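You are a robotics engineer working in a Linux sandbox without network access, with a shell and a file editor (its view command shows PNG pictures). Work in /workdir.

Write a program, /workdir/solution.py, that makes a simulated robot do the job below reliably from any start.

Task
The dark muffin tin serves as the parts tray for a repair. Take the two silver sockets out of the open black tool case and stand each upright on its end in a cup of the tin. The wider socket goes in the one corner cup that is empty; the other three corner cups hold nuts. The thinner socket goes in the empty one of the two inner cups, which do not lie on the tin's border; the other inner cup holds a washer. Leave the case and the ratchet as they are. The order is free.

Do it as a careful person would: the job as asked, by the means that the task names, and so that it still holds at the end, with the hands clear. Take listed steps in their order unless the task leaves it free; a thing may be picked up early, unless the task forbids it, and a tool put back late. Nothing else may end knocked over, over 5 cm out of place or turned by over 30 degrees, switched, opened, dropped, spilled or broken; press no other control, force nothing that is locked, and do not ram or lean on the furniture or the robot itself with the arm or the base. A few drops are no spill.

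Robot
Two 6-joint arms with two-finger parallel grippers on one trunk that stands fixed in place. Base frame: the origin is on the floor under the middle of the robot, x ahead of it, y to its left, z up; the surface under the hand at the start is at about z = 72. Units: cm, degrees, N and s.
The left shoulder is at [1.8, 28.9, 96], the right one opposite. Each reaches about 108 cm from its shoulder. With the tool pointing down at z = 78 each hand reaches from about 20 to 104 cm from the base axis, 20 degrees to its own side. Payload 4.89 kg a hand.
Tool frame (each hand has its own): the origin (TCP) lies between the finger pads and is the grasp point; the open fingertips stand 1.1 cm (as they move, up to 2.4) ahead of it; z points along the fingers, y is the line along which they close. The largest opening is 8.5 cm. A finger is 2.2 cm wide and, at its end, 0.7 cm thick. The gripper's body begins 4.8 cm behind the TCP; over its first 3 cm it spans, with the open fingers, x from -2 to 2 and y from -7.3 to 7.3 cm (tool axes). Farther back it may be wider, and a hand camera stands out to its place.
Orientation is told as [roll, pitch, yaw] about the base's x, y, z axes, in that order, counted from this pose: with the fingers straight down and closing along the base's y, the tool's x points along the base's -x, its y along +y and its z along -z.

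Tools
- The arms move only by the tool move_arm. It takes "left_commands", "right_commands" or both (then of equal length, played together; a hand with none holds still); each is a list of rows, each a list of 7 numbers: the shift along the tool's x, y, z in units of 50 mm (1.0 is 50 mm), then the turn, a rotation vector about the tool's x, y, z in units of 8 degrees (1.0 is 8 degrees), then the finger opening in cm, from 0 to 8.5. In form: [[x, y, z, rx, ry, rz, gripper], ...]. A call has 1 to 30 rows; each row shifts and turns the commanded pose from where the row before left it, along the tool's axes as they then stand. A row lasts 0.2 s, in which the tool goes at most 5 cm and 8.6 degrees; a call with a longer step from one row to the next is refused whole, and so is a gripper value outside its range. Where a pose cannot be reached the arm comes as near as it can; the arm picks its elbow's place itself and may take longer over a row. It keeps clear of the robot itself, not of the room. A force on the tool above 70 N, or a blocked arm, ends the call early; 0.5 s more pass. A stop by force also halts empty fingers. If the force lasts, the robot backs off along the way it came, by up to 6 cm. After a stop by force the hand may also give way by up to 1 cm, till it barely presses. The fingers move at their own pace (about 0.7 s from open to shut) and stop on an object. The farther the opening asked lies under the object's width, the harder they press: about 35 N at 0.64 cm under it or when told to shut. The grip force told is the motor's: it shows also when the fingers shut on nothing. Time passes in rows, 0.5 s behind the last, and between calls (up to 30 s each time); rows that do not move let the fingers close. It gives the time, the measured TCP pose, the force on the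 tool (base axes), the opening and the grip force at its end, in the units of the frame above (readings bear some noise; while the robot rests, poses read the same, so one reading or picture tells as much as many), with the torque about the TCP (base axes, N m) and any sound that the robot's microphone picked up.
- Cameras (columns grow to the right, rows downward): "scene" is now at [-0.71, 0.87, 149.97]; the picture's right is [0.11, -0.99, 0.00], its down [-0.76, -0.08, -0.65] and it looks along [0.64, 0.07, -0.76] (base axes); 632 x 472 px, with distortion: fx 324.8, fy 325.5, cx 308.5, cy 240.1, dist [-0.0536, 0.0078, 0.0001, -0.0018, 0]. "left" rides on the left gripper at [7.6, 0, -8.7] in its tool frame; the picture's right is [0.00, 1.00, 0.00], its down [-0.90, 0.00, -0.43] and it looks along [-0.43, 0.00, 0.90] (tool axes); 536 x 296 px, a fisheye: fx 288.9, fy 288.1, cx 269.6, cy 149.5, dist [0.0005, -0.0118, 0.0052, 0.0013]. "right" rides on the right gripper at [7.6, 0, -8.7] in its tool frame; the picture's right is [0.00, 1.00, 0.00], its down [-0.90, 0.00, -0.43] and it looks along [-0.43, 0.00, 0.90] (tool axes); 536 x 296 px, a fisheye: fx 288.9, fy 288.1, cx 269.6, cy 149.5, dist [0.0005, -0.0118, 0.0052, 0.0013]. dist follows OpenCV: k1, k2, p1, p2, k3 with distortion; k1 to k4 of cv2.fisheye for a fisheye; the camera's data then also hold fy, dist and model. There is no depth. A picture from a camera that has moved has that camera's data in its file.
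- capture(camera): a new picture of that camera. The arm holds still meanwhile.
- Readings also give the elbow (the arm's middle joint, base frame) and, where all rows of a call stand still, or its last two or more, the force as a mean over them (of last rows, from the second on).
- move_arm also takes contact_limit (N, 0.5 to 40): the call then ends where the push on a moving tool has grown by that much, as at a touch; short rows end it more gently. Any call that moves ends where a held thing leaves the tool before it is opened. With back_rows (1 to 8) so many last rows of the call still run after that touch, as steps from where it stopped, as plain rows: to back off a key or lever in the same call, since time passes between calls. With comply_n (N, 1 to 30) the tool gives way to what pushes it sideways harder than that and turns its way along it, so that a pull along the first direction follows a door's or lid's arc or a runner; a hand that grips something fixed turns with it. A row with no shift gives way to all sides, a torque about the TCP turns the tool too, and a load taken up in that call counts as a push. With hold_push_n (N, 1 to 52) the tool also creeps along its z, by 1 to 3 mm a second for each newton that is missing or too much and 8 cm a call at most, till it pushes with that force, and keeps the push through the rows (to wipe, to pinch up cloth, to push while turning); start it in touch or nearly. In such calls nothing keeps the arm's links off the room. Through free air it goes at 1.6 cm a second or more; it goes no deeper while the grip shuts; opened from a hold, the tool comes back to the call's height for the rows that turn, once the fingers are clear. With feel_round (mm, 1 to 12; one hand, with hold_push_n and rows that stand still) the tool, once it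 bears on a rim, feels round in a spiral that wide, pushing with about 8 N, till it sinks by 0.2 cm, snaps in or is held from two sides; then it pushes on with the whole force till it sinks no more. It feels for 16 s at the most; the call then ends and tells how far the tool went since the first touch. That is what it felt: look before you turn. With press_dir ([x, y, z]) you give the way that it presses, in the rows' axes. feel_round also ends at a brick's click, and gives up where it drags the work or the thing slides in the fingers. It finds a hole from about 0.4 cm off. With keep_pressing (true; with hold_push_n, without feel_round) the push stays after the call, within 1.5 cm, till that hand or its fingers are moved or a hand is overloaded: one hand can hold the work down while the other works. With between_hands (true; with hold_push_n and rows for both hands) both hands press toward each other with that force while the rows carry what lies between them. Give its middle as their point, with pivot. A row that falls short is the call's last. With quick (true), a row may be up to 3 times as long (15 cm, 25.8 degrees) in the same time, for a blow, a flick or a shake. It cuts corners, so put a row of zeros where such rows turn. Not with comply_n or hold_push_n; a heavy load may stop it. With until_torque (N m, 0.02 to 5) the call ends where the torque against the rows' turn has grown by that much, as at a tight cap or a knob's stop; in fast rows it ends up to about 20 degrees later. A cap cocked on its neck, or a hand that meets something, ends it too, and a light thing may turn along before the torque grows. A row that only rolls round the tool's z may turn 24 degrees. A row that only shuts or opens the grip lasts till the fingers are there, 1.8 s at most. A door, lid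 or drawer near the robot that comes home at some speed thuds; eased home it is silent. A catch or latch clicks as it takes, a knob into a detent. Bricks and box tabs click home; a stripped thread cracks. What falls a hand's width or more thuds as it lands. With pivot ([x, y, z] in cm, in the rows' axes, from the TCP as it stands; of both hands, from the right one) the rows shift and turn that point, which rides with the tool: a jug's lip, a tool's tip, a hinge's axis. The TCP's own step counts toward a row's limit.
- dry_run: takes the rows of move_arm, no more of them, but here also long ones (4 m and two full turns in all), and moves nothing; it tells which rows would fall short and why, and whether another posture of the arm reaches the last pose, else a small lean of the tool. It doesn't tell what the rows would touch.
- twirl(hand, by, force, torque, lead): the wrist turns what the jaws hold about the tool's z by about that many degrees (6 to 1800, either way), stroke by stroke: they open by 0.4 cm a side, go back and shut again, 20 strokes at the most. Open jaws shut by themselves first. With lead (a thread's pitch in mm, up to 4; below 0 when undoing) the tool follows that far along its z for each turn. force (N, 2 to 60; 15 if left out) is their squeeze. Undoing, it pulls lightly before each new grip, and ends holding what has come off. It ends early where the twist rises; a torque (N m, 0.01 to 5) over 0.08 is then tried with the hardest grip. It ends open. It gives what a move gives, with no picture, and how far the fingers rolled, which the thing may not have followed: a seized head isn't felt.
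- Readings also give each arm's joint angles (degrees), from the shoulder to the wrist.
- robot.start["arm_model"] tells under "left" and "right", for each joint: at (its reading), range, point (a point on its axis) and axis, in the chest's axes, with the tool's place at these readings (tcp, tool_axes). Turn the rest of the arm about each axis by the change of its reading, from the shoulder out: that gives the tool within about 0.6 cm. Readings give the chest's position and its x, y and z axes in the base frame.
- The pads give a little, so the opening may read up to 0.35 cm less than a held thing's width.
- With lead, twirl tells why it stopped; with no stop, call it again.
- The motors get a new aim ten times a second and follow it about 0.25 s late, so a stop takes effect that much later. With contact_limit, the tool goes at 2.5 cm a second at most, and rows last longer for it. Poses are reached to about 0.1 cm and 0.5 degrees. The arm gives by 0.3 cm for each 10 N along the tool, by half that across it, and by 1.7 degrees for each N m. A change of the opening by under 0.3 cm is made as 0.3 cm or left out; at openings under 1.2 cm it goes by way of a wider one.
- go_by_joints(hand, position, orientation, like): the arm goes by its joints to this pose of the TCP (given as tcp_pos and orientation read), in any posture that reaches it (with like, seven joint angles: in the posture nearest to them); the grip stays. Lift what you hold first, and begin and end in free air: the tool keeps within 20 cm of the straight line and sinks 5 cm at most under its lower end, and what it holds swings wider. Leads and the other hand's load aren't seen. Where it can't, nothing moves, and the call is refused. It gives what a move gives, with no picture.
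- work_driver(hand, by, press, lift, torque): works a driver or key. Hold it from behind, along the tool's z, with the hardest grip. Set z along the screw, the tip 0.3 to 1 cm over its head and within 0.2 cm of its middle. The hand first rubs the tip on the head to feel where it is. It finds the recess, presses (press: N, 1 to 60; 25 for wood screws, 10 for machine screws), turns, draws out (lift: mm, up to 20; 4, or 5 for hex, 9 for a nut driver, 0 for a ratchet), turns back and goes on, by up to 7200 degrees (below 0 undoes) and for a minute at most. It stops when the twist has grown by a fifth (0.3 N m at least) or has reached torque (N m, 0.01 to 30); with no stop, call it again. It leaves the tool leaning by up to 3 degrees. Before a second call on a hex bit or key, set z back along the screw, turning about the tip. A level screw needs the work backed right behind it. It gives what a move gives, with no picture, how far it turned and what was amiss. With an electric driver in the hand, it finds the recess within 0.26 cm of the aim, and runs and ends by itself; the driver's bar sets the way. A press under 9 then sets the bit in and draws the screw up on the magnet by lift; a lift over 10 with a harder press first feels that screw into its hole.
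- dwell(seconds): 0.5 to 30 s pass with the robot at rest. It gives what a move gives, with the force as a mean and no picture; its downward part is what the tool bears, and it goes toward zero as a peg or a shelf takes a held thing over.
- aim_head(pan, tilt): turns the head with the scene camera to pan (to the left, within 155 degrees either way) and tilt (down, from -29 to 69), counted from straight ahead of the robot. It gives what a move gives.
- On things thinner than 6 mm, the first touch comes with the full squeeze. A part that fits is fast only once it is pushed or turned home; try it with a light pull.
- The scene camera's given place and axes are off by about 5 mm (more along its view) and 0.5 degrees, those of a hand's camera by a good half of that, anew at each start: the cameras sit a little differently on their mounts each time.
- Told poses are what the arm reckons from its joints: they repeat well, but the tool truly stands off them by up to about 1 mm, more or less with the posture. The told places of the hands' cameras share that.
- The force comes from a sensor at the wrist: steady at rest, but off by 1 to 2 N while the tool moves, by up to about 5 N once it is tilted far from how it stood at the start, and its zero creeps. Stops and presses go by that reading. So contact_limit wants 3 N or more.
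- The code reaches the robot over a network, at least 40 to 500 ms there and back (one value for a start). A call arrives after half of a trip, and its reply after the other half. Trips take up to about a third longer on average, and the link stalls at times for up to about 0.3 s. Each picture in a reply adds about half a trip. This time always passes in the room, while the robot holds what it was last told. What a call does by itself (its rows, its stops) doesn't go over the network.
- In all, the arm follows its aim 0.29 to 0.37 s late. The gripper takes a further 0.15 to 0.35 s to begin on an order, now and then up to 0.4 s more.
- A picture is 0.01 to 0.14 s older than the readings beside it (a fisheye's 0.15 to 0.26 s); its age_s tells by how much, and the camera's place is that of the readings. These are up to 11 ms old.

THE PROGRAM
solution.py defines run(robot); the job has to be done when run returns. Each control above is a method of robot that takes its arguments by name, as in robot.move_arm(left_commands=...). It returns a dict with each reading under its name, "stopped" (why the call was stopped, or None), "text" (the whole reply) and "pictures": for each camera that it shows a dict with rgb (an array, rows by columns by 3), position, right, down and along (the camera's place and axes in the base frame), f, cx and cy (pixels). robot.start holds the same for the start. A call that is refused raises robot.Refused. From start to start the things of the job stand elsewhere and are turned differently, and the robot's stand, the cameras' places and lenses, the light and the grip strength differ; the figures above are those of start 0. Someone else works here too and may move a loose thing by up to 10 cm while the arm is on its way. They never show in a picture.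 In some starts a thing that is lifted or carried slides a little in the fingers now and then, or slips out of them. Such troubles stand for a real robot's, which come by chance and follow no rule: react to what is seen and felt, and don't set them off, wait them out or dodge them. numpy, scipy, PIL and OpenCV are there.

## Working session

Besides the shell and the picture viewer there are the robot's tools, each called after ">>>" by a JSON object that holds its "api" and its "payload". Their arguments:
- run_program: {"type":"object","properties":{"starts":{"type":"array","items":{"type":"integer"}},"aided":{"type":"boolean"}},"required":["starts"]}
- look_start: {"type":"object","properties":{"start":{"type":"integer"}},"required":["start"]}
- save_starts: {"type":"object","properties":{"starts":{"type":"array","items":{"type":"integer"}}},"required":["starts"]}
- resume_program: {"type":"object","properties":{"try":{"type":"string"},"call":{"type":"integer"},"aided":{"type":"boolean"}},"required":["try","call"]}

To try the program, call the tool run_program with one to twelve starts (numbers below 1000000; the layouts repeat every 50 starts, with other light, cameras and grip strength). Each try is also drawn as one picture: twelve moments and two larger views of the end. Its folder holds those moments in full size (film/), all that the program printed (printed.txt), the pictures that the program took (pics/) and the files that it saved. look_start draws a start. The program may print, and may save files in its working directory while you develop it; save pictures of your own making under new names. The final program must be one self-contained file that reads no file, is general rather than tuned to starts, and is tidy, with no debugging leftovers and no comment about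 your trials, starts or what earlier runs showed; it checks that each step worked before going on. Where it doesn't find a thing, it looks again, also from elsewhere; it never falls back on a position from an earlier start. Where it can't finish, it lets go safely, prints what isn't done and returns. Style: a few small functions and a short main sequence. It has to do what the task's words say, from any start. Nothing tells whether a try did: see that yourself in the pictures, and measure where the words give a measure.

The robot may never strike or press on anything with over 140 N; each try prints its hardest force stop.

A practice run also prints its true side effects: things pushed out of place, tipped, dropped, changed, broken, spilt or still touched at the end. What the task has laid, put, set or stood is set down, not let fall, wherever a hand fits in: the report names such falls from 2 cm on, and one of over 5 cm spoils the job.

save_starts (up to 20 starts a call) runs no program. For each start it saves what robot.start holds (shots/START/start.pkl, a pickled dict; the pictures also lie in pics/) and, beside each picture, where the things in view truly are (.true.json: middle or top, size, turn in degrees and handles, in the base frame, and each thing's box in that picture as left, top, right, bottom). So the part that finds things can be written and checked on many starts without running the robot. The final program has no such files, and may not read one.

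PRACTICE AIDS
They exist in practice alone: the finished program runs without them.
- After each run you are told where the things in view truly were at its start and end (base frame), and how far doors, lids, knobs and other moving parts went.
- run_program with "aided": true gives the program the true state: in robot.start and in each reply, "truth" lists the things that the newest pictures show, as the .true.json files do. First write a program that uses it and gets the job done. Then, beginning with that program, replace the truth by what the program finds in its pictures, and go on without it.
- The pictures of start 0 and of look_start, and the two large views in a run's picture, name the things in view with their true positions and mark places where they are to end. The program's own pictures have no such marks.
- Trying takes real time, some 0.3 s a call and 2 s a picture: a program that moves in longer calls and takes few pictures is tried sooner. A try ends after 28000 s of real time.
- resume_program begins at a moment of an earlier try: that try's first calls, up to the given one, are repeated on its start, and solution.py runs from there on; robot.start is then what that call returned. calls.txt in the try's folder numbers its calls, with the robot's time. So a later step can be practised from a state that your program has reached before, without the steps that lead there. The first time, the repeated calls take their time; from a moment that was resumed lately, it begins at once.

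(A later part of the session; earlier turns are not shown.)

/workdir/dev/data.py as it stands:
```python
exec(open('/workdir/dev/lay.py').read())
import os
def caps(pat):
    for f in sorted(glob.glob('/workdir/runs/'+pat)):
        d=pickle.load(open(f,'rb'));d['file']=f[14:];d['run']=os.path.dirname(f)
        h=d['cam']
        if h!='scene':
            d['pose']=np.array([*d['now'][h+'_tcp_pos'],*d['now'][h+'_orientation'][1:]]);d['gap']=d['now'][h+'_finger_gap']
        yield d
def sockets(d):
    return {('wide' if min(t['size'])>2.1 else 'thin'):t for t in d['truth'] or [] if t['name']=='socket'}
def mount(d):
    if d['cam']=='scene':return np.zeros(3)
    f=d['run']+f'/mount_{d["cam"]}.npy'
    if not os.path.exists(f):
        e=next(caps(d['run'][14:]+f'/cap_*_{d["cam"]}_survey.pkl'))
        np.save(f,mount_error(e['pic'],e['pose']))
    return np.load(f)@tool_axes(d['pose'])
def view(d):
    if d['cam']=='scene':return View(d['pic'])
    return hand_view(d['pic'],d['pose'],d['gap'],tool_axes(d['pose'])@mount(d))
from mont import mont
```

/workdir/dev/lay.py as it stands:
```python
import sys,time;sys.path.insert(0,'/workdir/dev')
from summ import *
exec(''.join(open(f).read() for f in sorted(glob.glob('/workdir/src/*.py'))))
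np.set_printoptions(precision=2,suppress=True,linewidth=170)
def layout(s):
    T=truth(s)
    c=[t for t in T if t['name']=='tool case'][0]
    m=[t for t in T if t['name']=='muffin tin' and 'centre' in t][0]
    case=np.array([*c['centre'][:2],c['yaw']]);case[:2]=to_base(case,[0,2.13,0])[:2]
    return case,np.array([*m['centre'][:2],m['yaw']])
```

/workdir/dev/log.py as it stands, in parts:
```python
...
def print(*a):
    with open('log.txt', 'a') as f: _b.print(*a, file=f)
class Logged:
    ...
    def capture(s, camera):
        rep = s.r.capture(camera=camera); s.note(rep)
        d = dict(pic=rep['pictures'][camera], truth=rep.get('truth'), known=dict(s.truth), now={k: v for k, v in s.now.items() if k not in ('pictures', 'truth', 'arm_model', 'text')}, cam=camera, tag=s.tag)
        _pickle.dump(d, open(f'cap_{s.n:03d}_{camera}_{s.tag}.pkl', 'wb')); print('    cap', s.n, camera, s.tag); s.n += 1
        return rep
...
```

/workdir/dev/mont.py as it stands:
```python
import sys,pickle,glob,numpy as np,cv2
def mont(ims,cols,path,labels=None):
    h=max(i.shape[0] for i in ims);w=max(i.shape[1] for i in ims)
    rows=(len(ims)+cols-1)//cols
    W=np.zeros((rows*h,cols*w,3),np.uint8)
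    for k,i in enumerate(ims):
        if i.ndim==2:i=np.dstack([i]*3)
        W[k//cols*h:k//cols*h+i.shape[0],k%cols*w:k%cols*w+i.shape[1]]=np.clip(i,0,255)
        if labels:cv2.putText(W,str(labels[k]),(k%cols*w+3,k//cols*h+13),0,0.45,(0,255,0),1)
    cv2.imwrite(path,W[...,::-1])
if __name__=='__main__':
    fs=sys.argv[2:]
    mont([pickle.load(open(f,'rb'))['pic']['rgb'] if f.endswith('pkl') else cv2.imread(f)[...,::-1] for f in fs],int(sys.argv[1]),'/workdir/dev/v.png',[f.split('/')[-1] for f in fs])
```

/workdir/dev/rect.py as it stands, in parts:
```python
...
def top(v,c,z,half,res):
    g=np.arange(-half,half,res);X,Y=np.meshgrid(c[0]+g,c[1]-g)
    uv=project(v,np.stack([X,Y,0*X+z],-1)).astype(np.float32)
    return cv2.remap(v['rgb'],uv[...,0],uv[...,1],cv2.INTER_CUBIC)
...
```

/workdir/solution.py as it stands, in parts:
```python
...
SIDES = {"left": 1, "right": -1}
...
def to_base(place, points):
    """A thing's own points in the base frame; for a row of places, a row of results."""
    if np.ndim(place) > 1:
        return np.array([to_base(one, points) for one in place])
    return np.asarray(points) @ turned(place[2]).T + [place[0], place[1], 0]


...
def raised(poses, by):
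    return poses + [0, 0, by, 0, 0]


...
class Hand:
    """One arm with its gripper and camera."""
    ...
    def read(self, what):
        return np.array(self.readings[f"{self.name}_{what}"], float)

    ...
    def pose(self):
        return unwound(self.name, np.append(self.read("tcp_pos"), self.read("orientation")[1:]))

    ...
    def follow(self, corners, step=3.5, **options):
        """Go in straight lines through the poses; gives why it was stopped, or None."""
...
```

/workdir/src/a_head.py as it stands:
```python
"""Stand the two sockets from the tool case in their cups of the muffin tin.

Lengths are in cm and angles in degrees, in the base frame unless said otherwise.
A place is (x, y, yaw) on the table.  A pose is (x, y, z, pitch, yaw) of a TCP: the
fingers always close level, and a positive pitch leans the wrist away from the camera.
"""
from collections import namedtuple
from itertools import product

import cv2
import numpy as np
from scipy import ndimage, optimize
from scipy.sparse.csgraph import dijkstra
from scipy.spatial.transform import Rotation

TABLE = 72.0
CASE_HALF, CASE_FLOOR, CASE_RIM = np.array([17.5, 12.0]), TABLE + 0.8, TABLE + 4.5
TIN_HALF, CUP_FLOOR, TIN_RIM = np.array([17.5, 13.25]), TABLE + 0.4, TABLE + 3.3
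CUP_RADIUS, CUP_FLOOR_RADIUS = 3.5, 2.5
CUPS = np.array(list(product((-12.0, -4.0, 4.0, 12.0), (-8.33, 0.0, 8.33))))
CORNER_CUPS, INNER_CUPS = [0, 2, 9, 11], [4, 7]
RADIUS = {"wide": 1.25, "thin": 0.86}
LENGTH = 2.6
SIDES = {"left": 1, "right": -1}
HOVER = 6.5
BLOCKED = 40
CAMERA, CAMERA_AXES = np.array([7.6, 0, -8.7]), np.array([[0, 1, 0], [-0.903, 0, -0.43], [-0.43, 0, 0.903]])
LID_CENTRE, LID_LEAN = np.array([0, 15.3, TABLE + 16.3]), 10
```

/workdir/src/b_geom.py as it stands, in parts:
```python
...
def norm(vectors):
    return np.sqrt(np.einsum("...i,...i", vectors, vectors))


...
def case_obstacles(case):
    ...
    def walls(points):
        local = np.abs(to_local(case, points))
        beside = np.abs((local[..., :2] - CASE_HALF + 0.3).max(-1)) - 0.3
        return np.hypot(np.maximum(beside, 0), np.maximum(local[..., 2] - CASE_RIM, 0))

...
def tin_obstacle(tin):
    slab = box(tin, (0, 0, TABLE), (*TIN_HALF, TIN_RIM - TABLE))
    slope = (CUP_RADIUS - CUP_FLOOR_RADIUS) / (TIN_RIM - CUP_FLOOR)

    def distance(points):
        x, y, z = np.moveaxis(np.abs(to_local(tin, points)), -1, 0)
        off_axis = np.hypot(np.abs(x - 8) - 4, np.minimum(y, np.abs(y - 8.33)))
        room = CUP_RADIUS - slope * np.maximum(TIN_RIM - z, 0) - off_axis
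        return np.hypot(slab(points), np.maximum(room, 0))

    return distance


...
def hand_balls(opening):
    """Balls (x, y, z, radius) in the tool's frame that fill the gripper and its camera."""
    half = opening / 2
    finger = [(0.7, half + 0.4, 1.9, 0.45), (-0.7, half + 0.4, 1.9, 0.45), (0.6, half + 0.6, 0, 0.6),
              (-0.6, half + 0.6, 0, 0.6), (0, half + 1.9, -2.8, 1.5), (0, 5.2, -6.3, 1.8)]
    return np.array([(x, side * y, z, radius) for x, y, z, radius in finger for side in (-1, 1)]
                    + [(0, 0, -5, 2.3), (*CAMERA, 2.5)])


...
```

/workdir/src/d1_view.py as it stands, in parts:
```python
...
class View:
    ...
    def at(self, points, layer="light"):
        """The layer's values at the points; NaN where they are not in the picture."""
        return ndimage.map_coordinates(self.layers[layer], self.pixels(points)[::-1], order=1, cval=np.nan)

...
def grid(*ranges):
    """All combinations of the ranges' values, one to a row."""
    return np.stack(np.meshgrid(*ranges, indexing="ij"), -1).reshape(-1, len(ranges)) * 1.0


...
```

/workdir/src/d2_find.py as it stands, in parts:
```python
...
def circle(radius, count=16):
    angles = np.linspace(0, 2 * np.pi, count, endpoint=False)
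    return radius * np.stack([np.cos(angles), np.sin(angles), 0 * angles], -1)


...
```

```bash
cd /workdir && cat > dev/brief.py <<'E'
import sys,re
for r in sys.argv[1:]:
    print('==',r);last=None
    for l in open(r+'/log.txt'):
        l=l.strip()
        if l.startswith('TRUTH'):
            last=l;continue
        if l.startswith(('PLAN','DROP','SETBACK','put error')) or 'leant' in l or 'left the tool' in l or ('stopped' in l and 'as much as' not in l):
            if last and not l.startswith('PLAN'):print('     ',last)
            last=None
            l=re.sub(r'np.float64|array|Socket|Transfer|name=|centre=|hand=|spot=\S*\(\[.*?\]\),|[()\']','',l);l=re.sub(r'(\.\d)\d+',r'\1',l);l=re.sub(r' +',' ',l)
            print(l[:210])
E
python3 dev/brief.py runs/007*
```

```text
== runs/007_start2
PLAN wide, [95.6, 16.2, 74.1], axis=None cost=9.6, right, width=2.5, slack=1.4, pick=[ 94.7, 15.5, 75.7, 45. , -140. ], put=[ 69.9, 12.2, 75.7, 45. , -40. ]
      TRUTH wide [87.0, 18.7, 74.1] 0.0 tilt 0
SETBACK moved
PLAN wide, [87. , 18.7, 74.1], axis=None cost=7.1, right, width=2.5, slack=1.4, pick=[ 86.8, 17.7, 75.8, 40. , -100. ], put=[ 69.8, 12.3 , 75.8, 40. , -40. ]
      TRUTH wide [87.5, 16.8, 74.0] 118.0 tilt 90
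DROP
PLAN wide, [87.5, 16.8, 74. ], axis=208.0 cost=11.7, right, width=2.5, slack=1.4, pick=[ 86.3, 16.2, 75.4, -40. , 28. ], put=[ 70.1, 11.8, 75.3, 50. , -45. ]
      TRUTH wide [69.0, 13.0, 74.1] -22.0 tilt 0
put error [ 0.0 0.0 0.0 -0.1 0. ]
PLAN thin, [76.6, 15.3, 74.1], axis=None cost=0.6, right, width=1.7, slack=1.4, pick=[76.5, 15.1, 76.1, -5. , 70. ], put=[ 74.9, -25.1, 75.7, -5. , 70. ]
      TRUTH thin [74.6, -17.9, 73.2] 83.0 tilt 90
DROP
PLAN thin, [ 74.6, -17.9, 73.2], axis=173.0 cost=39.2, right, width=2.6, slack=0.7, pick=[ 74.7, -16.4, 75.1, 20. , 83. ], put=[ 78.3, 11.9, 75.6, 20. , -80. ]
SETBACK touch
PLAN thin, [ 74.6, -17.9, 73.2], axis=173.0 cost=39.2, right, width=2.6, slack=0.7, pick=[ 74.7, -16.4, 75.1, 20. , 83. ], put=[ 78.3, 11.9, 75.6, 20. , -80. ]
SETBACK touch
PLAN thin, [ 74.6, -17.9, 73.2], axis=173.0 cost=39.2, right, width=2.6, slack=0.7, pick=[ 74.7, -16.4, 75.1, 20. , 83. ], put=[ 78.3, 11.9, 75.6, 20. , -80. ]
SETBACK touch
PLAN thin, [ 74.6, -17.9, 73.2], axis=173.0 cost=39.2, right, width=2.6, slack=0.7, pick=[ 74.7, -16.4, 75.1, 20. , 83. ], put=[ 78.3, 11.9, 75.6, 20. , -80. ]
SETBACK touch
PLAN wide, [69. , 13. , 74.1], axis=None cost=0.9, right, width=2.5, slack=1.4, pick=[ 69.2, 12.9, 76.1, 10. , -20. ], put=[ 66.9, -17.0, 75.7, 10. , -20. ]
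      TRUTH wide [70.7, -21.5, 76.4] 118.0 tilt 90
DROP
PLAN wide, [ 70.7, -21.5, 76.4], axis=208.0 cost=10.2, right, width=2.5, slack=1.4, pick=[ 69.5, -22.1, 77.7, -45. , 28. ], put=[ 70.1, 12.0, 75.4, 45. , -40. ]
      TRUTH wide [69.1, 12.9, 74.1] 118.0 tilt 180
put error [ 0.0 0.0 -0.0 0.2 0.1 ]
PLAN thin, [ 74.6, -17.9, 73.2], axis=173.0 cost=39.4, right, width=2.6, slack=0.7, pick=[ 74.7, -16.4, 75.1, 20. , 83. ], put=[ 78.3, 11.9, 75.6, 20. , -80. ]
SETBACK touch
PLAN thin, [ 74.6, -17.9, 73.2], axis=173.0 cost=39.4, right, width=2.6, slack=0.7, pick=[ 74.7, -16.4, 75.1, 20. , 83. ], put=[ 78.3, 11.9, 75.6, 20. , -80. ]
SETBACK touch
PLAN thin, [ 74.6, -17.9, 73.2], axis=173.0 cost=39.4, right, width=2.6, slack=0.7, pick=[ 74.7, -16.4, 75.1, 20. , 83. ], put=[ 78.3, 11.9, 75.6, 20. , -80. ]
SETBACK touch
PLAN thin, [ 74.6, -17.9, 73.2], axis=173.0 cost=39.4, right, width=2.6, slack=0.7, pick=[ 74.7, -16.4, 75.1, 20. , 83. ], put=[ 78.3, 11.9, 75.6, 20. , -80. ]
SETBACK touch
PLAN thin, [ 74.6, -17.9, 73.2], axis=173.0 cost=39.4, right, width=2.6, slack=0.7, pick=[ 74.7, -16.4, 75.1, 20. , 83. ], put=[ 78.3, 11.9, 75.6, 20. , -80. ]
SETBACK touch
== runs/007_start22
PLAN wide, [76.2, -0.1, 74.1], axis=None cost=1.5, right, width=2.5, slack=1.4, pick=[ 76.0, 0.2, 76.1, 15. , 110. ], put=[ 61.5, -16.6, 75.7, 15. , 110. ]
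      TRUTH wide [77.4, 6.1, 74.1] -102.0 tilt 0
SETBACK missed
PLAN wide, [77.4, 6.1, 74.1], axis=None cost=1.2, left, width=2.5, slack=1.4, pick=[ 77.1 , 5.8, 76.1, 15. , -140. ], put=[ 61.3, -17.2, 75.7, 15. , -140. ]
92.2 l 9 [77.0, 5.8, 82.5] [-0.1, 14.9, -140.0] F [-0.3, 0.2, -0.8] gap 1.4 0.1 [stopped in row 9 left hand: the held thing left the tool; the commanded pose is now the measured one]
      TRUTH wide [76.6, 6.8, 74.0] -152.0 tilt 90
DROP
PLAN wide, [76.6, 6.8, 74. ], axis=-62.0 cost=8.6, left, width=2.5, slack=1.4, pick=[ 75.9, 8.0, 75.3 , 50. , 118. ], put=[ 80.5, 24.8, 75.5, -40. , 70. ]
146.7 l 9 [75.9, 8.1, 81.8] [0.0, 50.2, 118.1] F [0.6, -0.8, 0.3] gap 1.8 0.0 [stopped in row 9 left hand: the held thing left the tool; the commanded pose is now the measured one]
      TRUTH wide [81.9, 6.2, 74.1] -13.0 tilt 90
SETBACK lost
PLAN wide, [81.9, 6.2, 74.1], axis=77.0 cost=15.0, left, width=2.6, slack=1.4, pick=[ 80.4, 6.5, 75.8, -20. , -13. ], put=[ 76.1, 13.6, 75.7, -20. , -25. ]
      TRUTH wide [77.5, 13.1, 74.1] -25.0 tilt 90
put error [ 0.0 0.0 0.0 0.1 -0.1 ]
PLAN wide, [77.8, 12.9, 74. ], axis=65.0 cost=6.9, left, width=2.5, slack=1.4, pick=[ 77.3, 11.8, 75.5, -35. , 65. ], put=[74.1, 1.4, 75.2, 55. , 85. ]
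      TRUTH wide [74.0, -0.2, 74.1] -28.0 tilt 179
put error [ 0.0 -0.0 0.3 0.3 0.1 ]
PLAN thin, [81. , 18.3, 74.1], axis=None cost=0.8, left, width=1.7, slack=1.4, pick=[ 80.7, 18.4, 76.1, -10. , -30. ], put=[ 69.7, -24.8, 75.7, -10. , -30. ]
      TRUTH thin [67.0, -21.6, 76.0] -64.0 tilt 90
DROP
PLAN thin, [ 67. , -21.6, 76. ], axis=26.0 cost=9.2, left, width=1.7, slack=1.4, pick=[ 65.8 , -22.1, 77.7, -45. , 26. ], put=[75.3, 6.0, 75.4, 45. , 85. ]
      TRUTH thin [75.2, 4.2, 74.1] 63.0 tilt 179
put error [ 0.0 -0. 0.0 0.1 0.4 ]
PLAN wide, [74. , -0.2, 74.1], axis=None cost=0.9, right, width=2.5, slack=1.4, pick=[73.9, 0.0, 76.1, 10. , 95. ], put=[ 61.6, -16.7, 75.7, 10. , 95. ]
      TRUTH wide [69.4, -25.0, 73.6] -134.0 tilt 90
DROP
PLAN wide, [ 69.4, -25. , 73.6], axis=-44.0 cost=33.6, right, width=2.5, slack=0.7, pick=[ 70.1, -25.6, 75.3, 30. , -44. ], put=[74.1, 0.9, 75.7, 30. , 85. ]
SETBACK touch
PLAN wide, [ 69.4, -25. , 73.6], axis=-44.0 cost=33.6, right, width=2.5, slack=0.7, pick=[ 70.1, -25.6, 75.3, 30. , -44. ], put=[74.1, 0.9, 75.7, 30. , 85. ]
SETBACK touch
PLAN wide, [ 69.4, -25. , 73.6], axis=-44.0 cost=28.2, right, width=2.5, slack=0.7, pick=[ 70.1, -25.6, 75.3, 30. , -44. ], put=[74.1, 0.9, 75.7, 30. , 85. ]
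SETBACK touch
PLAN wide, [ 69.4, -25. , 73.6], axis=-44.0 cost=28.2, right, width=2.5, slack=0.7, pick=[ 70.1, -25.6, 75.3, 30. , -44. ], put=[74.1, 0.9, 75.7, 30. , 85. ]
      TRUTH washer [69.9, -33.3, 72.5] -90.0 tilt 0
SETBACK touch
PLAN thin, [75.2, 4.2, 74.1], axis=None cost=9.1, right, width=1.7, slack=1.4, pick=[75.2, 4.2, 76.2, 0. , -0. ], put=[ 69.9, -25.3, 75.8, 0. , 0. ]
573.6 r 9 [75.2, 4.1, 82.6] [-0.1, 0.2, -0.1] F [-0.5, 0.0, -0.3] gap 0.9 0.1 [stopped in row 9 right hand: the held thing left the tool; the commanded pose is now the measured one]
      TRUTH thin [71.3, 1.8, 74.1] 169.0 tilt 0
DROP
== runs/007_start31
PLAN wide, [74. , 25.3, 74.1], axis=None cost=4.9, right, width=2.5, slack=1.4, pick=[ 74.1, 24.6, 76.0, 25. , -75. ], put=[ 66.8, -17.6, 75.6, 25. , -75. ]
      TRUTH wide [75.1, 25.4, 74.0] 119.0 tilt 90
DROP
PLAN wide, [75.1, 25.4, 74. ], axis=209.0 cost=24.3, left, width=2.5, slack=1.4, pick=[75. , 25.3, 75.7, 20. , 29. ], put=[74.8, 20.7, 75.7, 20. , 10. ]
      TRUTH wide [75.0, 20.8, 74.0] 99.0 tilt 87
put error [ 0.0 0.0 -0.0 -0.2 -0.1 ]
PLAN wide, [75. , 20.8, 74. ], axis=190.0 cost=11.5, left, width=2.5, slack=1.4, pick=[ 76.1, 21. , 75.5, -35. , -170. ], put=[73.7, 13.3, 75.2, 55. , 65. ]
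      TRUTH wide [73.1, 11.9, 74.1] -2.0 tilt 180
put error [0.0 0.0 0.0 0. 0.2 ]
PLAN thin, [69.9, 6.7, 74.1], axis=None cost=1.1, right, width=1.7, slack=1.4, pick=[70.3, 6.9, 76.1, 20. , 35. ], put=[ 75.4, -24.7, 75.7, 20. , 35. ]
      TRUTH thin [75.3, -18.0, 73.7] -102.0 tilt 0
DROP
PLAN thin, [ 75.3, -18. , 73.7], axis=None cost=5.7, right, width=1.7, slack=1.4, pick=[ 75.1, -17.5, 76.3, 5. , -75. ], put=[ 74.8, -24.5, 76.3, 5. , -75. ]
SETBACK touch
PLAN thin, [ 75.3, -18. , 73.7], axis=None cost=5.7, right, width=1.7, slack=1.4, pick=[ 75.1, -17.5, 76.3, 5. , -75. ], put=[ 74.8, -24.5, 76.3, 5. , -75. ]
      TRUTH thin [75.0, -25.1, 73.7] -100.0 tilt 1
put error [-0.0 -0.0 -0.0 0.4 0. ]
PLAN thin, [ 74.9, -25. , 73.7], axis=None cost=1.2, right, width=1.7, slack=1.4, pick=[ 75.1, -25. , 75.7, 10. , -0. ], put=[ 75.2, -25. , 75.7, 10. , -0. ]
SETBACK touch
PLAN thin, [ 74.9, -25. , 73.7], axis=None cost=1.2, right, width=1.7, slack=1.4, pick=[ 75.1, -25. , 75.7, 10. , -0. ], put=[ 75.2, -25. , 75.7, 10. , -0. ]
SETBACK touch
PLAN wide, [73.1, 11.9, 74.1], axis=None cost=1.0, right, width=2.5, slack=1.4, pick=[ 73.3, 11.6, 76.1, 15. , -45. ], put=[ 66.9, -17.2, 75.7, 15. , -45. ]
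      TRUTH wide [70.5, -18.7, 76.4] 2.0 tilt 90
DROP
PLAN wide, [ 70.5, -18.7, 76.4], axis=92.0 cost=6.6, right, width=2.5, slack=1.4, pick=[ 70.5, -20.1, 77.3, 65. , -88. ], put=[ 74.5, -1.1, 75.5, -25. , -110. ]
      TRUTH wide [74.1, -2.4, 74.1] -87.0 tilt 178
put error [0.0 0.0 0.2 0. 0. ]
PLAN thin, [ 75. , -25. , 73.7], axis=None cost=1.2, right, width=1.7, slack=1.4, pick=[ 75.1, -25.0, 75.7, 5. , -10. ], put=[ 75.1, -25.0, 75.7, 5. , -10. ]
SETBACK touch
PLAN thin, [ 75. , -25. , 73.7], axis=None cost=1.2, right, width=1.7, slack=1.4, pick=[ 75.1, -25.0, 75.7, 5. , -10. ], put=[ 75.1, -25.0, 75.7, 5. , -10. ]
SETBACK touch
PLAN thin, [ 75. , -25. , 73.7], axis=None cost=1.2, right, width=1.7, slack=1.4, pick=[ 75.1, -25.0, 75.7, 5. , -10. ], put=[ 75.1, -25.0, 75.7, 5. , -10. ]
SETBACK touch
PLAN thin, [ 75. , -25. , 73.7], axis=None cost=1.2, right, width=1.7, slack=1.4, pick=[ 75.1, -25.0, 75.7, 5. , -10. ], put=[ 75.1, -25.0, 75.7, 5. , -10. ]
SETBACK touch
PLAN thin, [ 75. , -25. , 73.7], axis=None cost=1.2, right, width=1.7, slack=1.4, pick=[ 75.1, -25.0, 75.7, 5. , -10. ], put=[ 75.1, -25.0, 75.7, 5. , -10. ]
SETBACK touch
```

```bash
cd /workdir && for r in 2 22 31; do echo; grep -B3 "SETBACK touch" runs/007_start$r/log.txt | grep stopped | cut -c1-130; done; grep -B9 "SETBACK touch" runs/007_start31/log.txt | tail -10 | cut -c1-200; ls runs/007_start31 | grep -c cap; python3 dev/mont.py 3 $(ls runs/007_start31/*setback* | sed -n '1p;3p;6p') $(ls runs/007_start22/*setback* | sed -n '3p;5p') $(ls runs/007_start2/*setback* | sed -n '3p')
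```

```text
    194.5 r 16 [74.84, -16.41, 77.09] [0.4, 20.0, 82.8] F [-0.5, 1.1, 2.4] gap 3.28 0.4 ["stopped in row 12 (right hand): the forc
    229.4 r 16 [74.8, -16.43, 77.12] [-0.1, 20.1, 82.7] F [-0.7, 0.5, 1.7] gap 3.32 0.7 ["stopped in row 12 (right hand): the forc
    264.2 r 15 [74.8, -16.47, 77.1] [0.3, 19.8, 83.1] F [-1.4, 0.8, 1.4] gap 3.32 0.3 ["stopped in row 11 (right hand): the force 
    292.7 r 15 [74.84, -16.44, 77.1] [-0.2, 20.2, 83.1] F [-0.7, 1.5, 1.8] gap 3.32 0.0 ["stopped in row 12 (right hand): the forc
    409.6 r 15 [74.82, -16.42, 77.12] [-0.4, 20.2, 82.9] F [-0.4, 1.2, 2.2] gap 3.37 0.2 ["stopped in row 11 (right hand): the for
    440.1 r 15 [74.84, -16.44, 77.13] [0.1, 19.9, 83.3] F [-0.2, 1.5, 1.8] gap 3.32 0.0 ["stopped in row 12 (right hand): the forc
    478.6 r 16 [74.79, -16.4, 77.12] [0.0, 20.1, 83.2] F [-0.7, 1.3, 1.9] gap 3.28 0.2 ["stopped in row 12 (right hand): the force
    516.1 r 15 [74.83, -16.39, 77.12] [0.0, 20.2, 83.2] F [-0.6, 1.1, 1.8] gap 3.28 0.0 ["stopped in row 11 (right hand): the forc
    555.1 r 15 [74.77, -16.42, 77.11] [-0.2, 19.9, 83.0] F [0.5, 1.1, 1.5] gap 3.28 0.2 ["stopped in row 11 (right hand): the forc

    420.5 r 16 [70.14, -25.58, 76.94] [0.0, 30.1, -43.9] F [0.2, 0.6, -0.6] gap 3.19 0.1 ["stopped in row 13 (right hand): the for
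    460.9 r 16 [70.08, -25.62, 77.02] [0.0, 30.0, -44.0] F [-0.7, 0.6, -0.8] gap 3.25 0.2 ["stopped in row 13 (right hand): the fo
    500.5 r 15 [70.2, -25.72, 77.1] [-0.4, 30.0, -44.1] F [-0.2, 0.2, 0.3] gap 3.25 0.2 ["stopped in row 12 (right hand): the forc

    262.8 r 15 [75.22, -17.56, 76.57] [0.1, 4.7, -74.9] F [0.2, 0.9, 1.0] gap 3.12 0.1 ["stopped in row 15 (right hand): the force
    340.2 r 16 [75.16, -25.03, 76.08] [0.0, 9.9, 0.1] F [0.4, 1.1, 0.3] gap 3.04 0.0 ["stopped in row 16 (right hand): the force o
    380.8 r 16 [75.22, -25.02, 76.27] [0.2, 9.9, 0.1] F [-1.6, 0.7, -0.7] gap 3.12 0.1 ["stopped in row 15 (right hand): the force
    520.5 r 15 [75.24, -25.05, 76.04] [-0.3, 5.0, -9.8] F [1.1, 0.3, -0.6] gap 2.96 0.1 ["stopped in row 15 (right hand): the forc
    560.4 r 16 [75.18, -25.05, 76.26] [-0.2, 4.9, -9.7] F [0.4, 0.9, -1.0] gap 3.12 0.1 ["stopped in row 15 (right hand): the forc
    599.8 r 15 [75.14, -25.02, 76.19] [0.0, 5.3, -10.0] F [1.2, 1.1, -1.3] gap 3.04 0.1 ["stopped in row 14 (right hand): the forc
    628.8 r 16 [75.22, -25.04, 76.27] [0.0, 5.1, -10.0] F [1.2, 0.6, -0.6] gap 3.12 0.0 ["stopped in row 15 (right hand): the forc
    668.5 r 15 [75.16, -25.02, 76.27] [0.0, 4.8, -10.0] F [0.5, -0.2, -0.6] gap 3.12 0.0 ["stopped in row 14 (right hand): the for
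    655.1 r 1 [73.37, -37.75, 106.99] [0.0, 29.3, -75.4] F [0.3, 1.4, 0.8] gap 8.51 0.1 
    cap 54 right survey
PLAN Socket(name='thin', centre=array([ 75. , -25. ,  73.7]), axis=None) Transfer(cost=np.float64(1.2438605450572242), hand='right', width=1.72, slack=1.4, spot=array([-0.05,  0.  ,  2.1 ]), pick=arra
look [ 4.4  -2.66  7.86  5.56  3.99] 0.9515887139407545
    662.0 r 13 [79.65, -27.58, 83.76] [0.2, 10.5, -5.8] F [0.0, 0.8, 0.4] gap 3.15 0.1 
    cap 55 right lookthin
    664.6 r 4 [75.12, -25.02, 82.28] [0.0, 5.1, -10.4] F [-0.3, 0.9, -0.3] gap 3.15 0.0 
    668.5 r 15 [75.16, -25.02, 76.27] [0.0, 4.8, -10.0] F [0.5, -0.2, -0.6] gap 3.12 0.0 ["stopped in row 14 (right hand): the force on the tool changed by as much as was asked; the commanded pose now
    670.5 r 4 [75.14, -25.03, 82.37] [0.0, 4.8, -10.0] F [-1.0, 0.6, -0.7] gap 3.15 0.1 
SETBACK touch
59
```

View /workdir/dev/v.png

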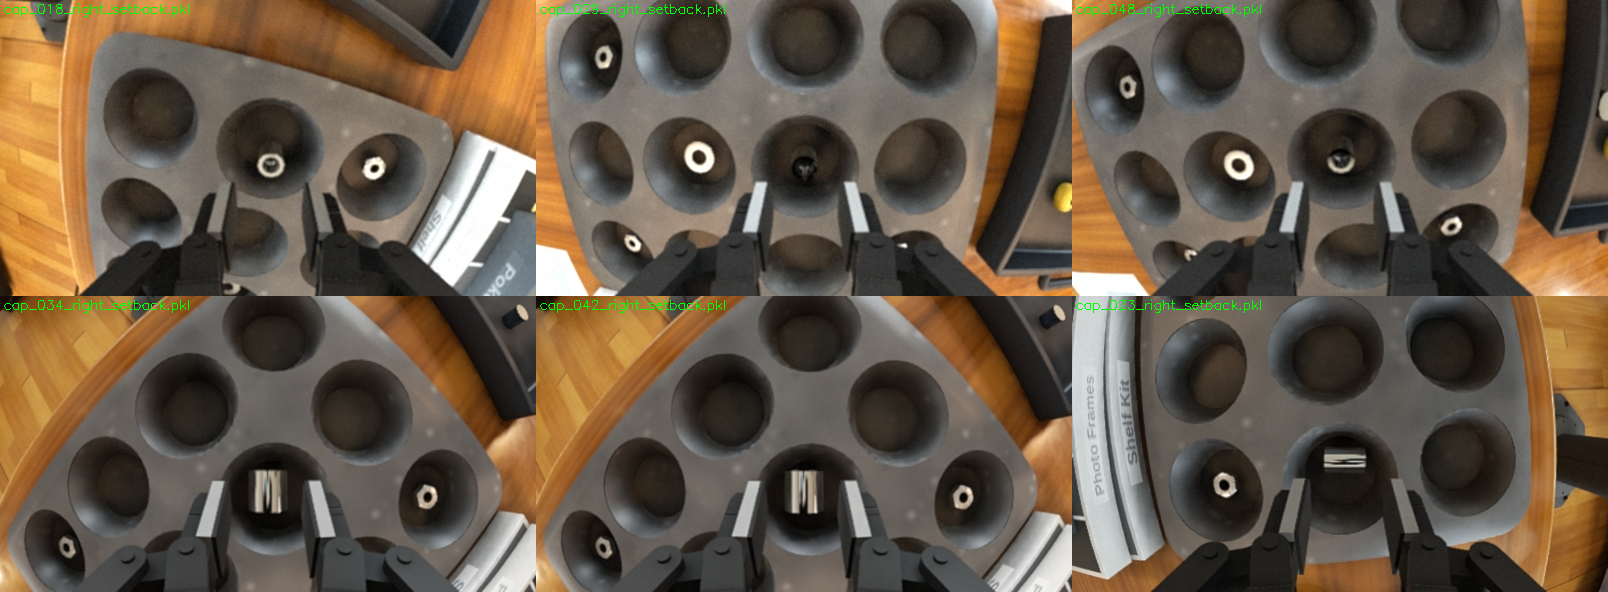

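```bash
cd /workdir && cat > dev/probe.py <<'E'

def run(robot):
    robot = Logged(robot)
    hands = {n: Hand(robot, n) for n in SIDES}
    PARK = {n: np.array([42, 55 * s, 114, 0, 0.]) for n, s in SIDES.items()}
    for n, h in hands.items():
        p = h.pose; p[2] = 114
        h.follow([p, PARK[n]])
    robot.capture('scene')
    T = robot.truth
    case = np.array([*T['tool case']['centre'][:2], T['tool case']['yaw']]); case[:2] = to_base(case, [0, 2.13, 0])[:2]
    tin = np.array([*T['muffin tin']['centre'][:2], T['muffin tin']['yaw']])
    h = hands['right']; h.opening = 0
    cup = to_base(tin, [-4, 0, 0])
    def probe(xy, yaw, top, low, tag):
        h.follow([[*xy, top, 0, yaw]], step=2)
        s = h.follow([[*xy, low, 0, yaw]], step=0.25, contact_limit=3)
        print('PROBE', tag, h.pose[:2] - xy, 'z', h.pose[2], bool(s), h.read('force'))
        h.follow([[*xy, top, 0, yaw]], step=2)
    h.follow([[*cup[:2], 105, 0, 0], [*cup[:2], 79, 0, 0]])
    for yaw in (0, 22, 45):
        for d in (1.5, 1.65, 1.8, 1.95, 2.1, 2.3):
            probe(to_base([*cup[:2], yaw], [d, 0, 0])[:2], yaw, 78.6, 75.2, f'x {yaw} {d}')
        robot.capture('scene')
    for d in (1.2, 1.4, 1.6, 1.8, 2.0, 2.2):
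        probe(to_base([*cup[:2], 0], [0, d, 0])[:2], 0, 78.6, 75.0, f'y {d}')
    robot.capture('scene')
    h.follow([raised(h.pose, 6)])
    h.opening = 3
    for d in (0.6, 0.9, 1.1, 1.3, 1.5, 1.8, 2.1, 2.5, 3):
        xy = to_base(case, [-13, -11.4 + 1.5 + d, 0])[:2]
        if d == .6: h.follow([[*xy, 84, 0, case[2]]])
        probe(xy, case[2], 79.8, 75.3, f'wall {d}')
    robot.capture('scene')
E
cat src/*.py dev/log.py dev/probe.py > solution.py
```

```text
(no output)
```

>>> {"api": "run_program", "payload": {"starts": [36], "aided": true}}

```text
start 36: the program ran to its end; ended at 213 s after 110 calls; force stops 0; side effects: none; picture: runs/008_start36/film.png
truly, at the start (base frame, cm): socket middle [87.5, 19.4, 74.1], turned 0.0 degrees; muffin tin top [71.7, -12.0, 72.4], turned -90.0 degrees; socket middle [68.5, 19.5, 74.1], turned 0.0 degrees; muffin tin top [80.0, -20.0, 72.4], turned -90.0 degrees; tool case middle [74.4, 11.4, 74.2], turned 0.0 degrees; ratchet middle [74.4, 9.5, 74.4], turned 0.0 degrees; tool case lid middle [74.5, 28.8, 88.3], turned to 100.0 degrees (shut 0.0, open 100.0); nut middle [71.7, -36.0, 72.8], turned -90.0 degrees; washer middle [80.0, -28.0, 72.5], turned -90.0 degrees; muffin tin middle [80.0, -24.0, 73.6], turned -90.0 degrees; nut middle [88.3, -36.0, 72.8], turned -90.0 degrees; nut middle [88.3, -12.0, 72.8], turned -90.0 degrees
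truly, at the end (base frame, cm): socket middle [87.5, 19.4, 74.1], turned 0.0 degrees; muffin tin top [71.8, -11.8, 72.4], turned -90.0 degrees; socket middle [68.5, 19.5, 74.1], turned 0.0 degrees; muffin tin top [80.1, -19.9, 72.4], turned -90.0 degrees; tool case middle [74.4, 11.4, 74.2], turned 0.0 degrees; ratchet middle [74.4, 9.5, 74.4], turned 0.0 degrees; tool case lid middle [74.5, 28.8, 88.3], turned to 100.0 degrees (shut 0.0, open 100.0); muffin tin middle [80.1, -23.9, 73.6], turned -90.0 degrees
truly, parts that move: tool case lid turns from 0 (shut) to 100 (open) degrees: 100 at the start, 100 to 100 on the way, 100 at the end
```

```bash
cd /workdir && egrep "PROBE|TRUTH" runs/008_start36/log.txt
```

```text
PROBE x 0 1.5 [0.03 0.05] z 76.34 True [0.5 0.5 0.6]
PROBE x 0 1.65 [-0.05  0.  ] z 76.61 True [-0.5  0.8  0.8]
PROBE x 0 1.8 [-0.05  0.04] z 77.05 True [0.  0.8 0.3]
PROBE x 0 1.95 [ 0.09 -0.01] z 77.67 True [0.7 0.4 2.1]
PROBE x 0 2.1 [0.01 0.04] z 77.67 True [0.4 0.3 1.6]
PROBE x 0 2.3 [ 0.01 -0.03] z 77.66 True [1.2 0.3 0.9]
PROBE x 22 1.5 [-0.04  0.03] z 76.09 True [0.7 0.4 0.1]
PROBE x 22 1.65 [0.01 0.  ] z 76.65 True [0.5 0.2 0.8]
PROBE x 22 1.8 [-0.01 -0.04] z 77.07 True [ 1.  -0.3  1.8]
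PROBE x 22 1.95 [0.07 0.02] z 77.67 True [0.5 0.5 1.6]
PROBE x 22 2.1 [ 0.05 -0.04] z 77.65 True [0.2 1.  1.5]
PROBE x 22 2.3 [0.01 0.01] z 77.66 True [0.6 0.4 1.7]
PROBE x 45 1.5 [-0.08 -0.04] z 75.92 True [1.  0.7 0.2]
PROBE x 45 1.65 [-0.03  0.04] z 76.5 True [0.  0.9 0.9]
PROBE x 45 1.8 [-0.   -0.04] z 76.84 True [0.2 0.6 1. ]
PROBE x 45 1.95 [-0.04 -0.02] z 77.11 True [0.4 0.5 0.6]
PROBE x 45 2.1 [0.07 0.01] z 77.64 True [0.8 0.4 1.9]
PROBE x 45 2.3 [ 0.04 -0.04] z 77.65 True [1.3 0.6 1.8]
PROBE y 1.2 [-0.01 -0.03] z 74.99 False [0.8 0.4 0.8]
PROBE y 1.4 [-0.04 -0.03] z 75.16 True [1.  0.1 2. ]
PROBE y 1.6 [0.02 0.  ] z 75.91 True [1.1 0.3 0.8]
PROBE y 1.8 [0.04 0.  ] z 76.4 True [0.9 0.5 1. ]
PROBE y 2.0 [0.03 0.  ] z 76.64 True [0.3 0.4 0.8]
PROBE y 2.2 [-0.02  0.  ] z 77.06 True [0.5 0.9 2.4]
PROBE wall 0.6 [0.03 0.02] z 78.84 True [1.  0.4 1.6]
PROBE wall 0.9 [-0.02  0.05] z 78.74 True [0.2 1.4 1.4]
PROBE wall 1.1 [-0.03  0.02] z 78.26 True [-0.3  0.1  1.7]
PROBE wall 1.3 [-0.05 -0.05] z 78.27 True [0.2 0.4 2.3]
PROBE wall 1.5 [0.05 0.09] z 77.89 True [0.6 1.1 1.6]
PROBE wall 1.8 [-0.   -0.04] z 75.27 False [0.3 0.5 1. ]
PROBE wall 2.1 [-0.01 -0.02] z 75.28 False [1.1 0.5 2.1]
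PROBE wall 2.5 [ 0.05 -0.  ] z 75.27 False [0.4 0.2 0.9]
PROBE wall 3 [-0.04 -0.03] z 75.25 False [0.3 0.3 1.4]
```

```bash
cd /workdir && python3 - <<'E'
s=open('src/b_geom.py').read()
s=s.replace("beside = np.abs((local[..., :2] - CASE_HALF + 0.3).max(-1)) - 0.3","beside = np.abs((local[..., :2] - CASE_HALF + 0.4).max(-1)) - 0.4")
s=s.replace("""    slope = (CUP_RADIUS - CUP_FLOOR_RADIUS) / (TIN_RIM - CUP_FLOOR)
""","").replace("room = CUP_RADIUS - slope * np.maximum(TIN_RIM - z, 0) - off_axis","room = CUP_RADIUS - 0.25 - CUP_TAPER * np.maximum(TIN_RIM - z, 0) - off_axis")
s=s.replace("""    finger = [(0.7, half + 0.4, 1.9, 0.45), (-0.7, half + 0.4, 1.9, 0.45), (0.6, half + 0.6, 0, 0.6),
              (-0.6, half + 0.6, 0, 0.6), (0, half + 1.9, -2.8, 1.5), (0, 5.2, -6.3, 1.8)]""","""    finger = [(0.7, half + 0.4, 1.9, 0.45), (-0.7, half + 0.4, 1.9, 0.45), (0, half + 0.7, 1.1, 0.72),
              (0.5, half + 0.8, -0.2, 0.7), (-0.5, half + 0.8, -0.2, 0.7), (0, half + 1.9, -2.8, 1.5),
              (0, 5.2, -6.3, 1.8)]""")
open('src/b_geom.py','w').write(s)
s=open('src/a_head.py').read()
s=s.replace("CUP_RADIUS, CUP_FLOOR_RADIUS = 3.5, 2.5","CUP_RADIUS, CUP_TAPER = 3.5, 0.345")
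open('src/a_head.py','w').write(s)
E
cat > dev/t3.py <<'E'
exec(open('dev/data.py').read())
from rect import top
ims=[];L=[];seen={}
for d in caps(sys.argv[1]):
    if d['cam']=='scene' or d['tag'][:4] in('over',):continue
    v=view(d);p=dict(d['pic']);p['position']=v.position
    for n,t in sockets(d).items():
        c=np.array(t['centre']);k=(d['run'],n,round(c[0]),d['tag'][:4])
        if not 60<t['tilt']<120 or np.isnan(v.at(c[None])[0]):continue
        if norm((v.position-c)[:2])>(v.position-c)[2]*.7:continue
        seen[k]=seen.get(k,0)+1
        if seen[k]>2:continue
        im=(255*(top(p,c,c[2],3.2,.04)/255)**.7).astype(np.uint8)
        for q in to_base([0,0,t['yaw']],grid((-RADIUS[n],RADIUS[n]),(-1.3,1.3),0)):cv2.circle(im,(int(80+q[0]/.04),int(80-q[1]/.04)),1,(255,0,0),-1)
        ims.append(im);L.append(d['file'][9:11]+' '+d['file'].split('_')[2]+d['tag'][:4])
mont(ims,10,'dev/v.png',L)
E
python3 dev/t3.py '007*/cap*'
```

```text
(no output)
```

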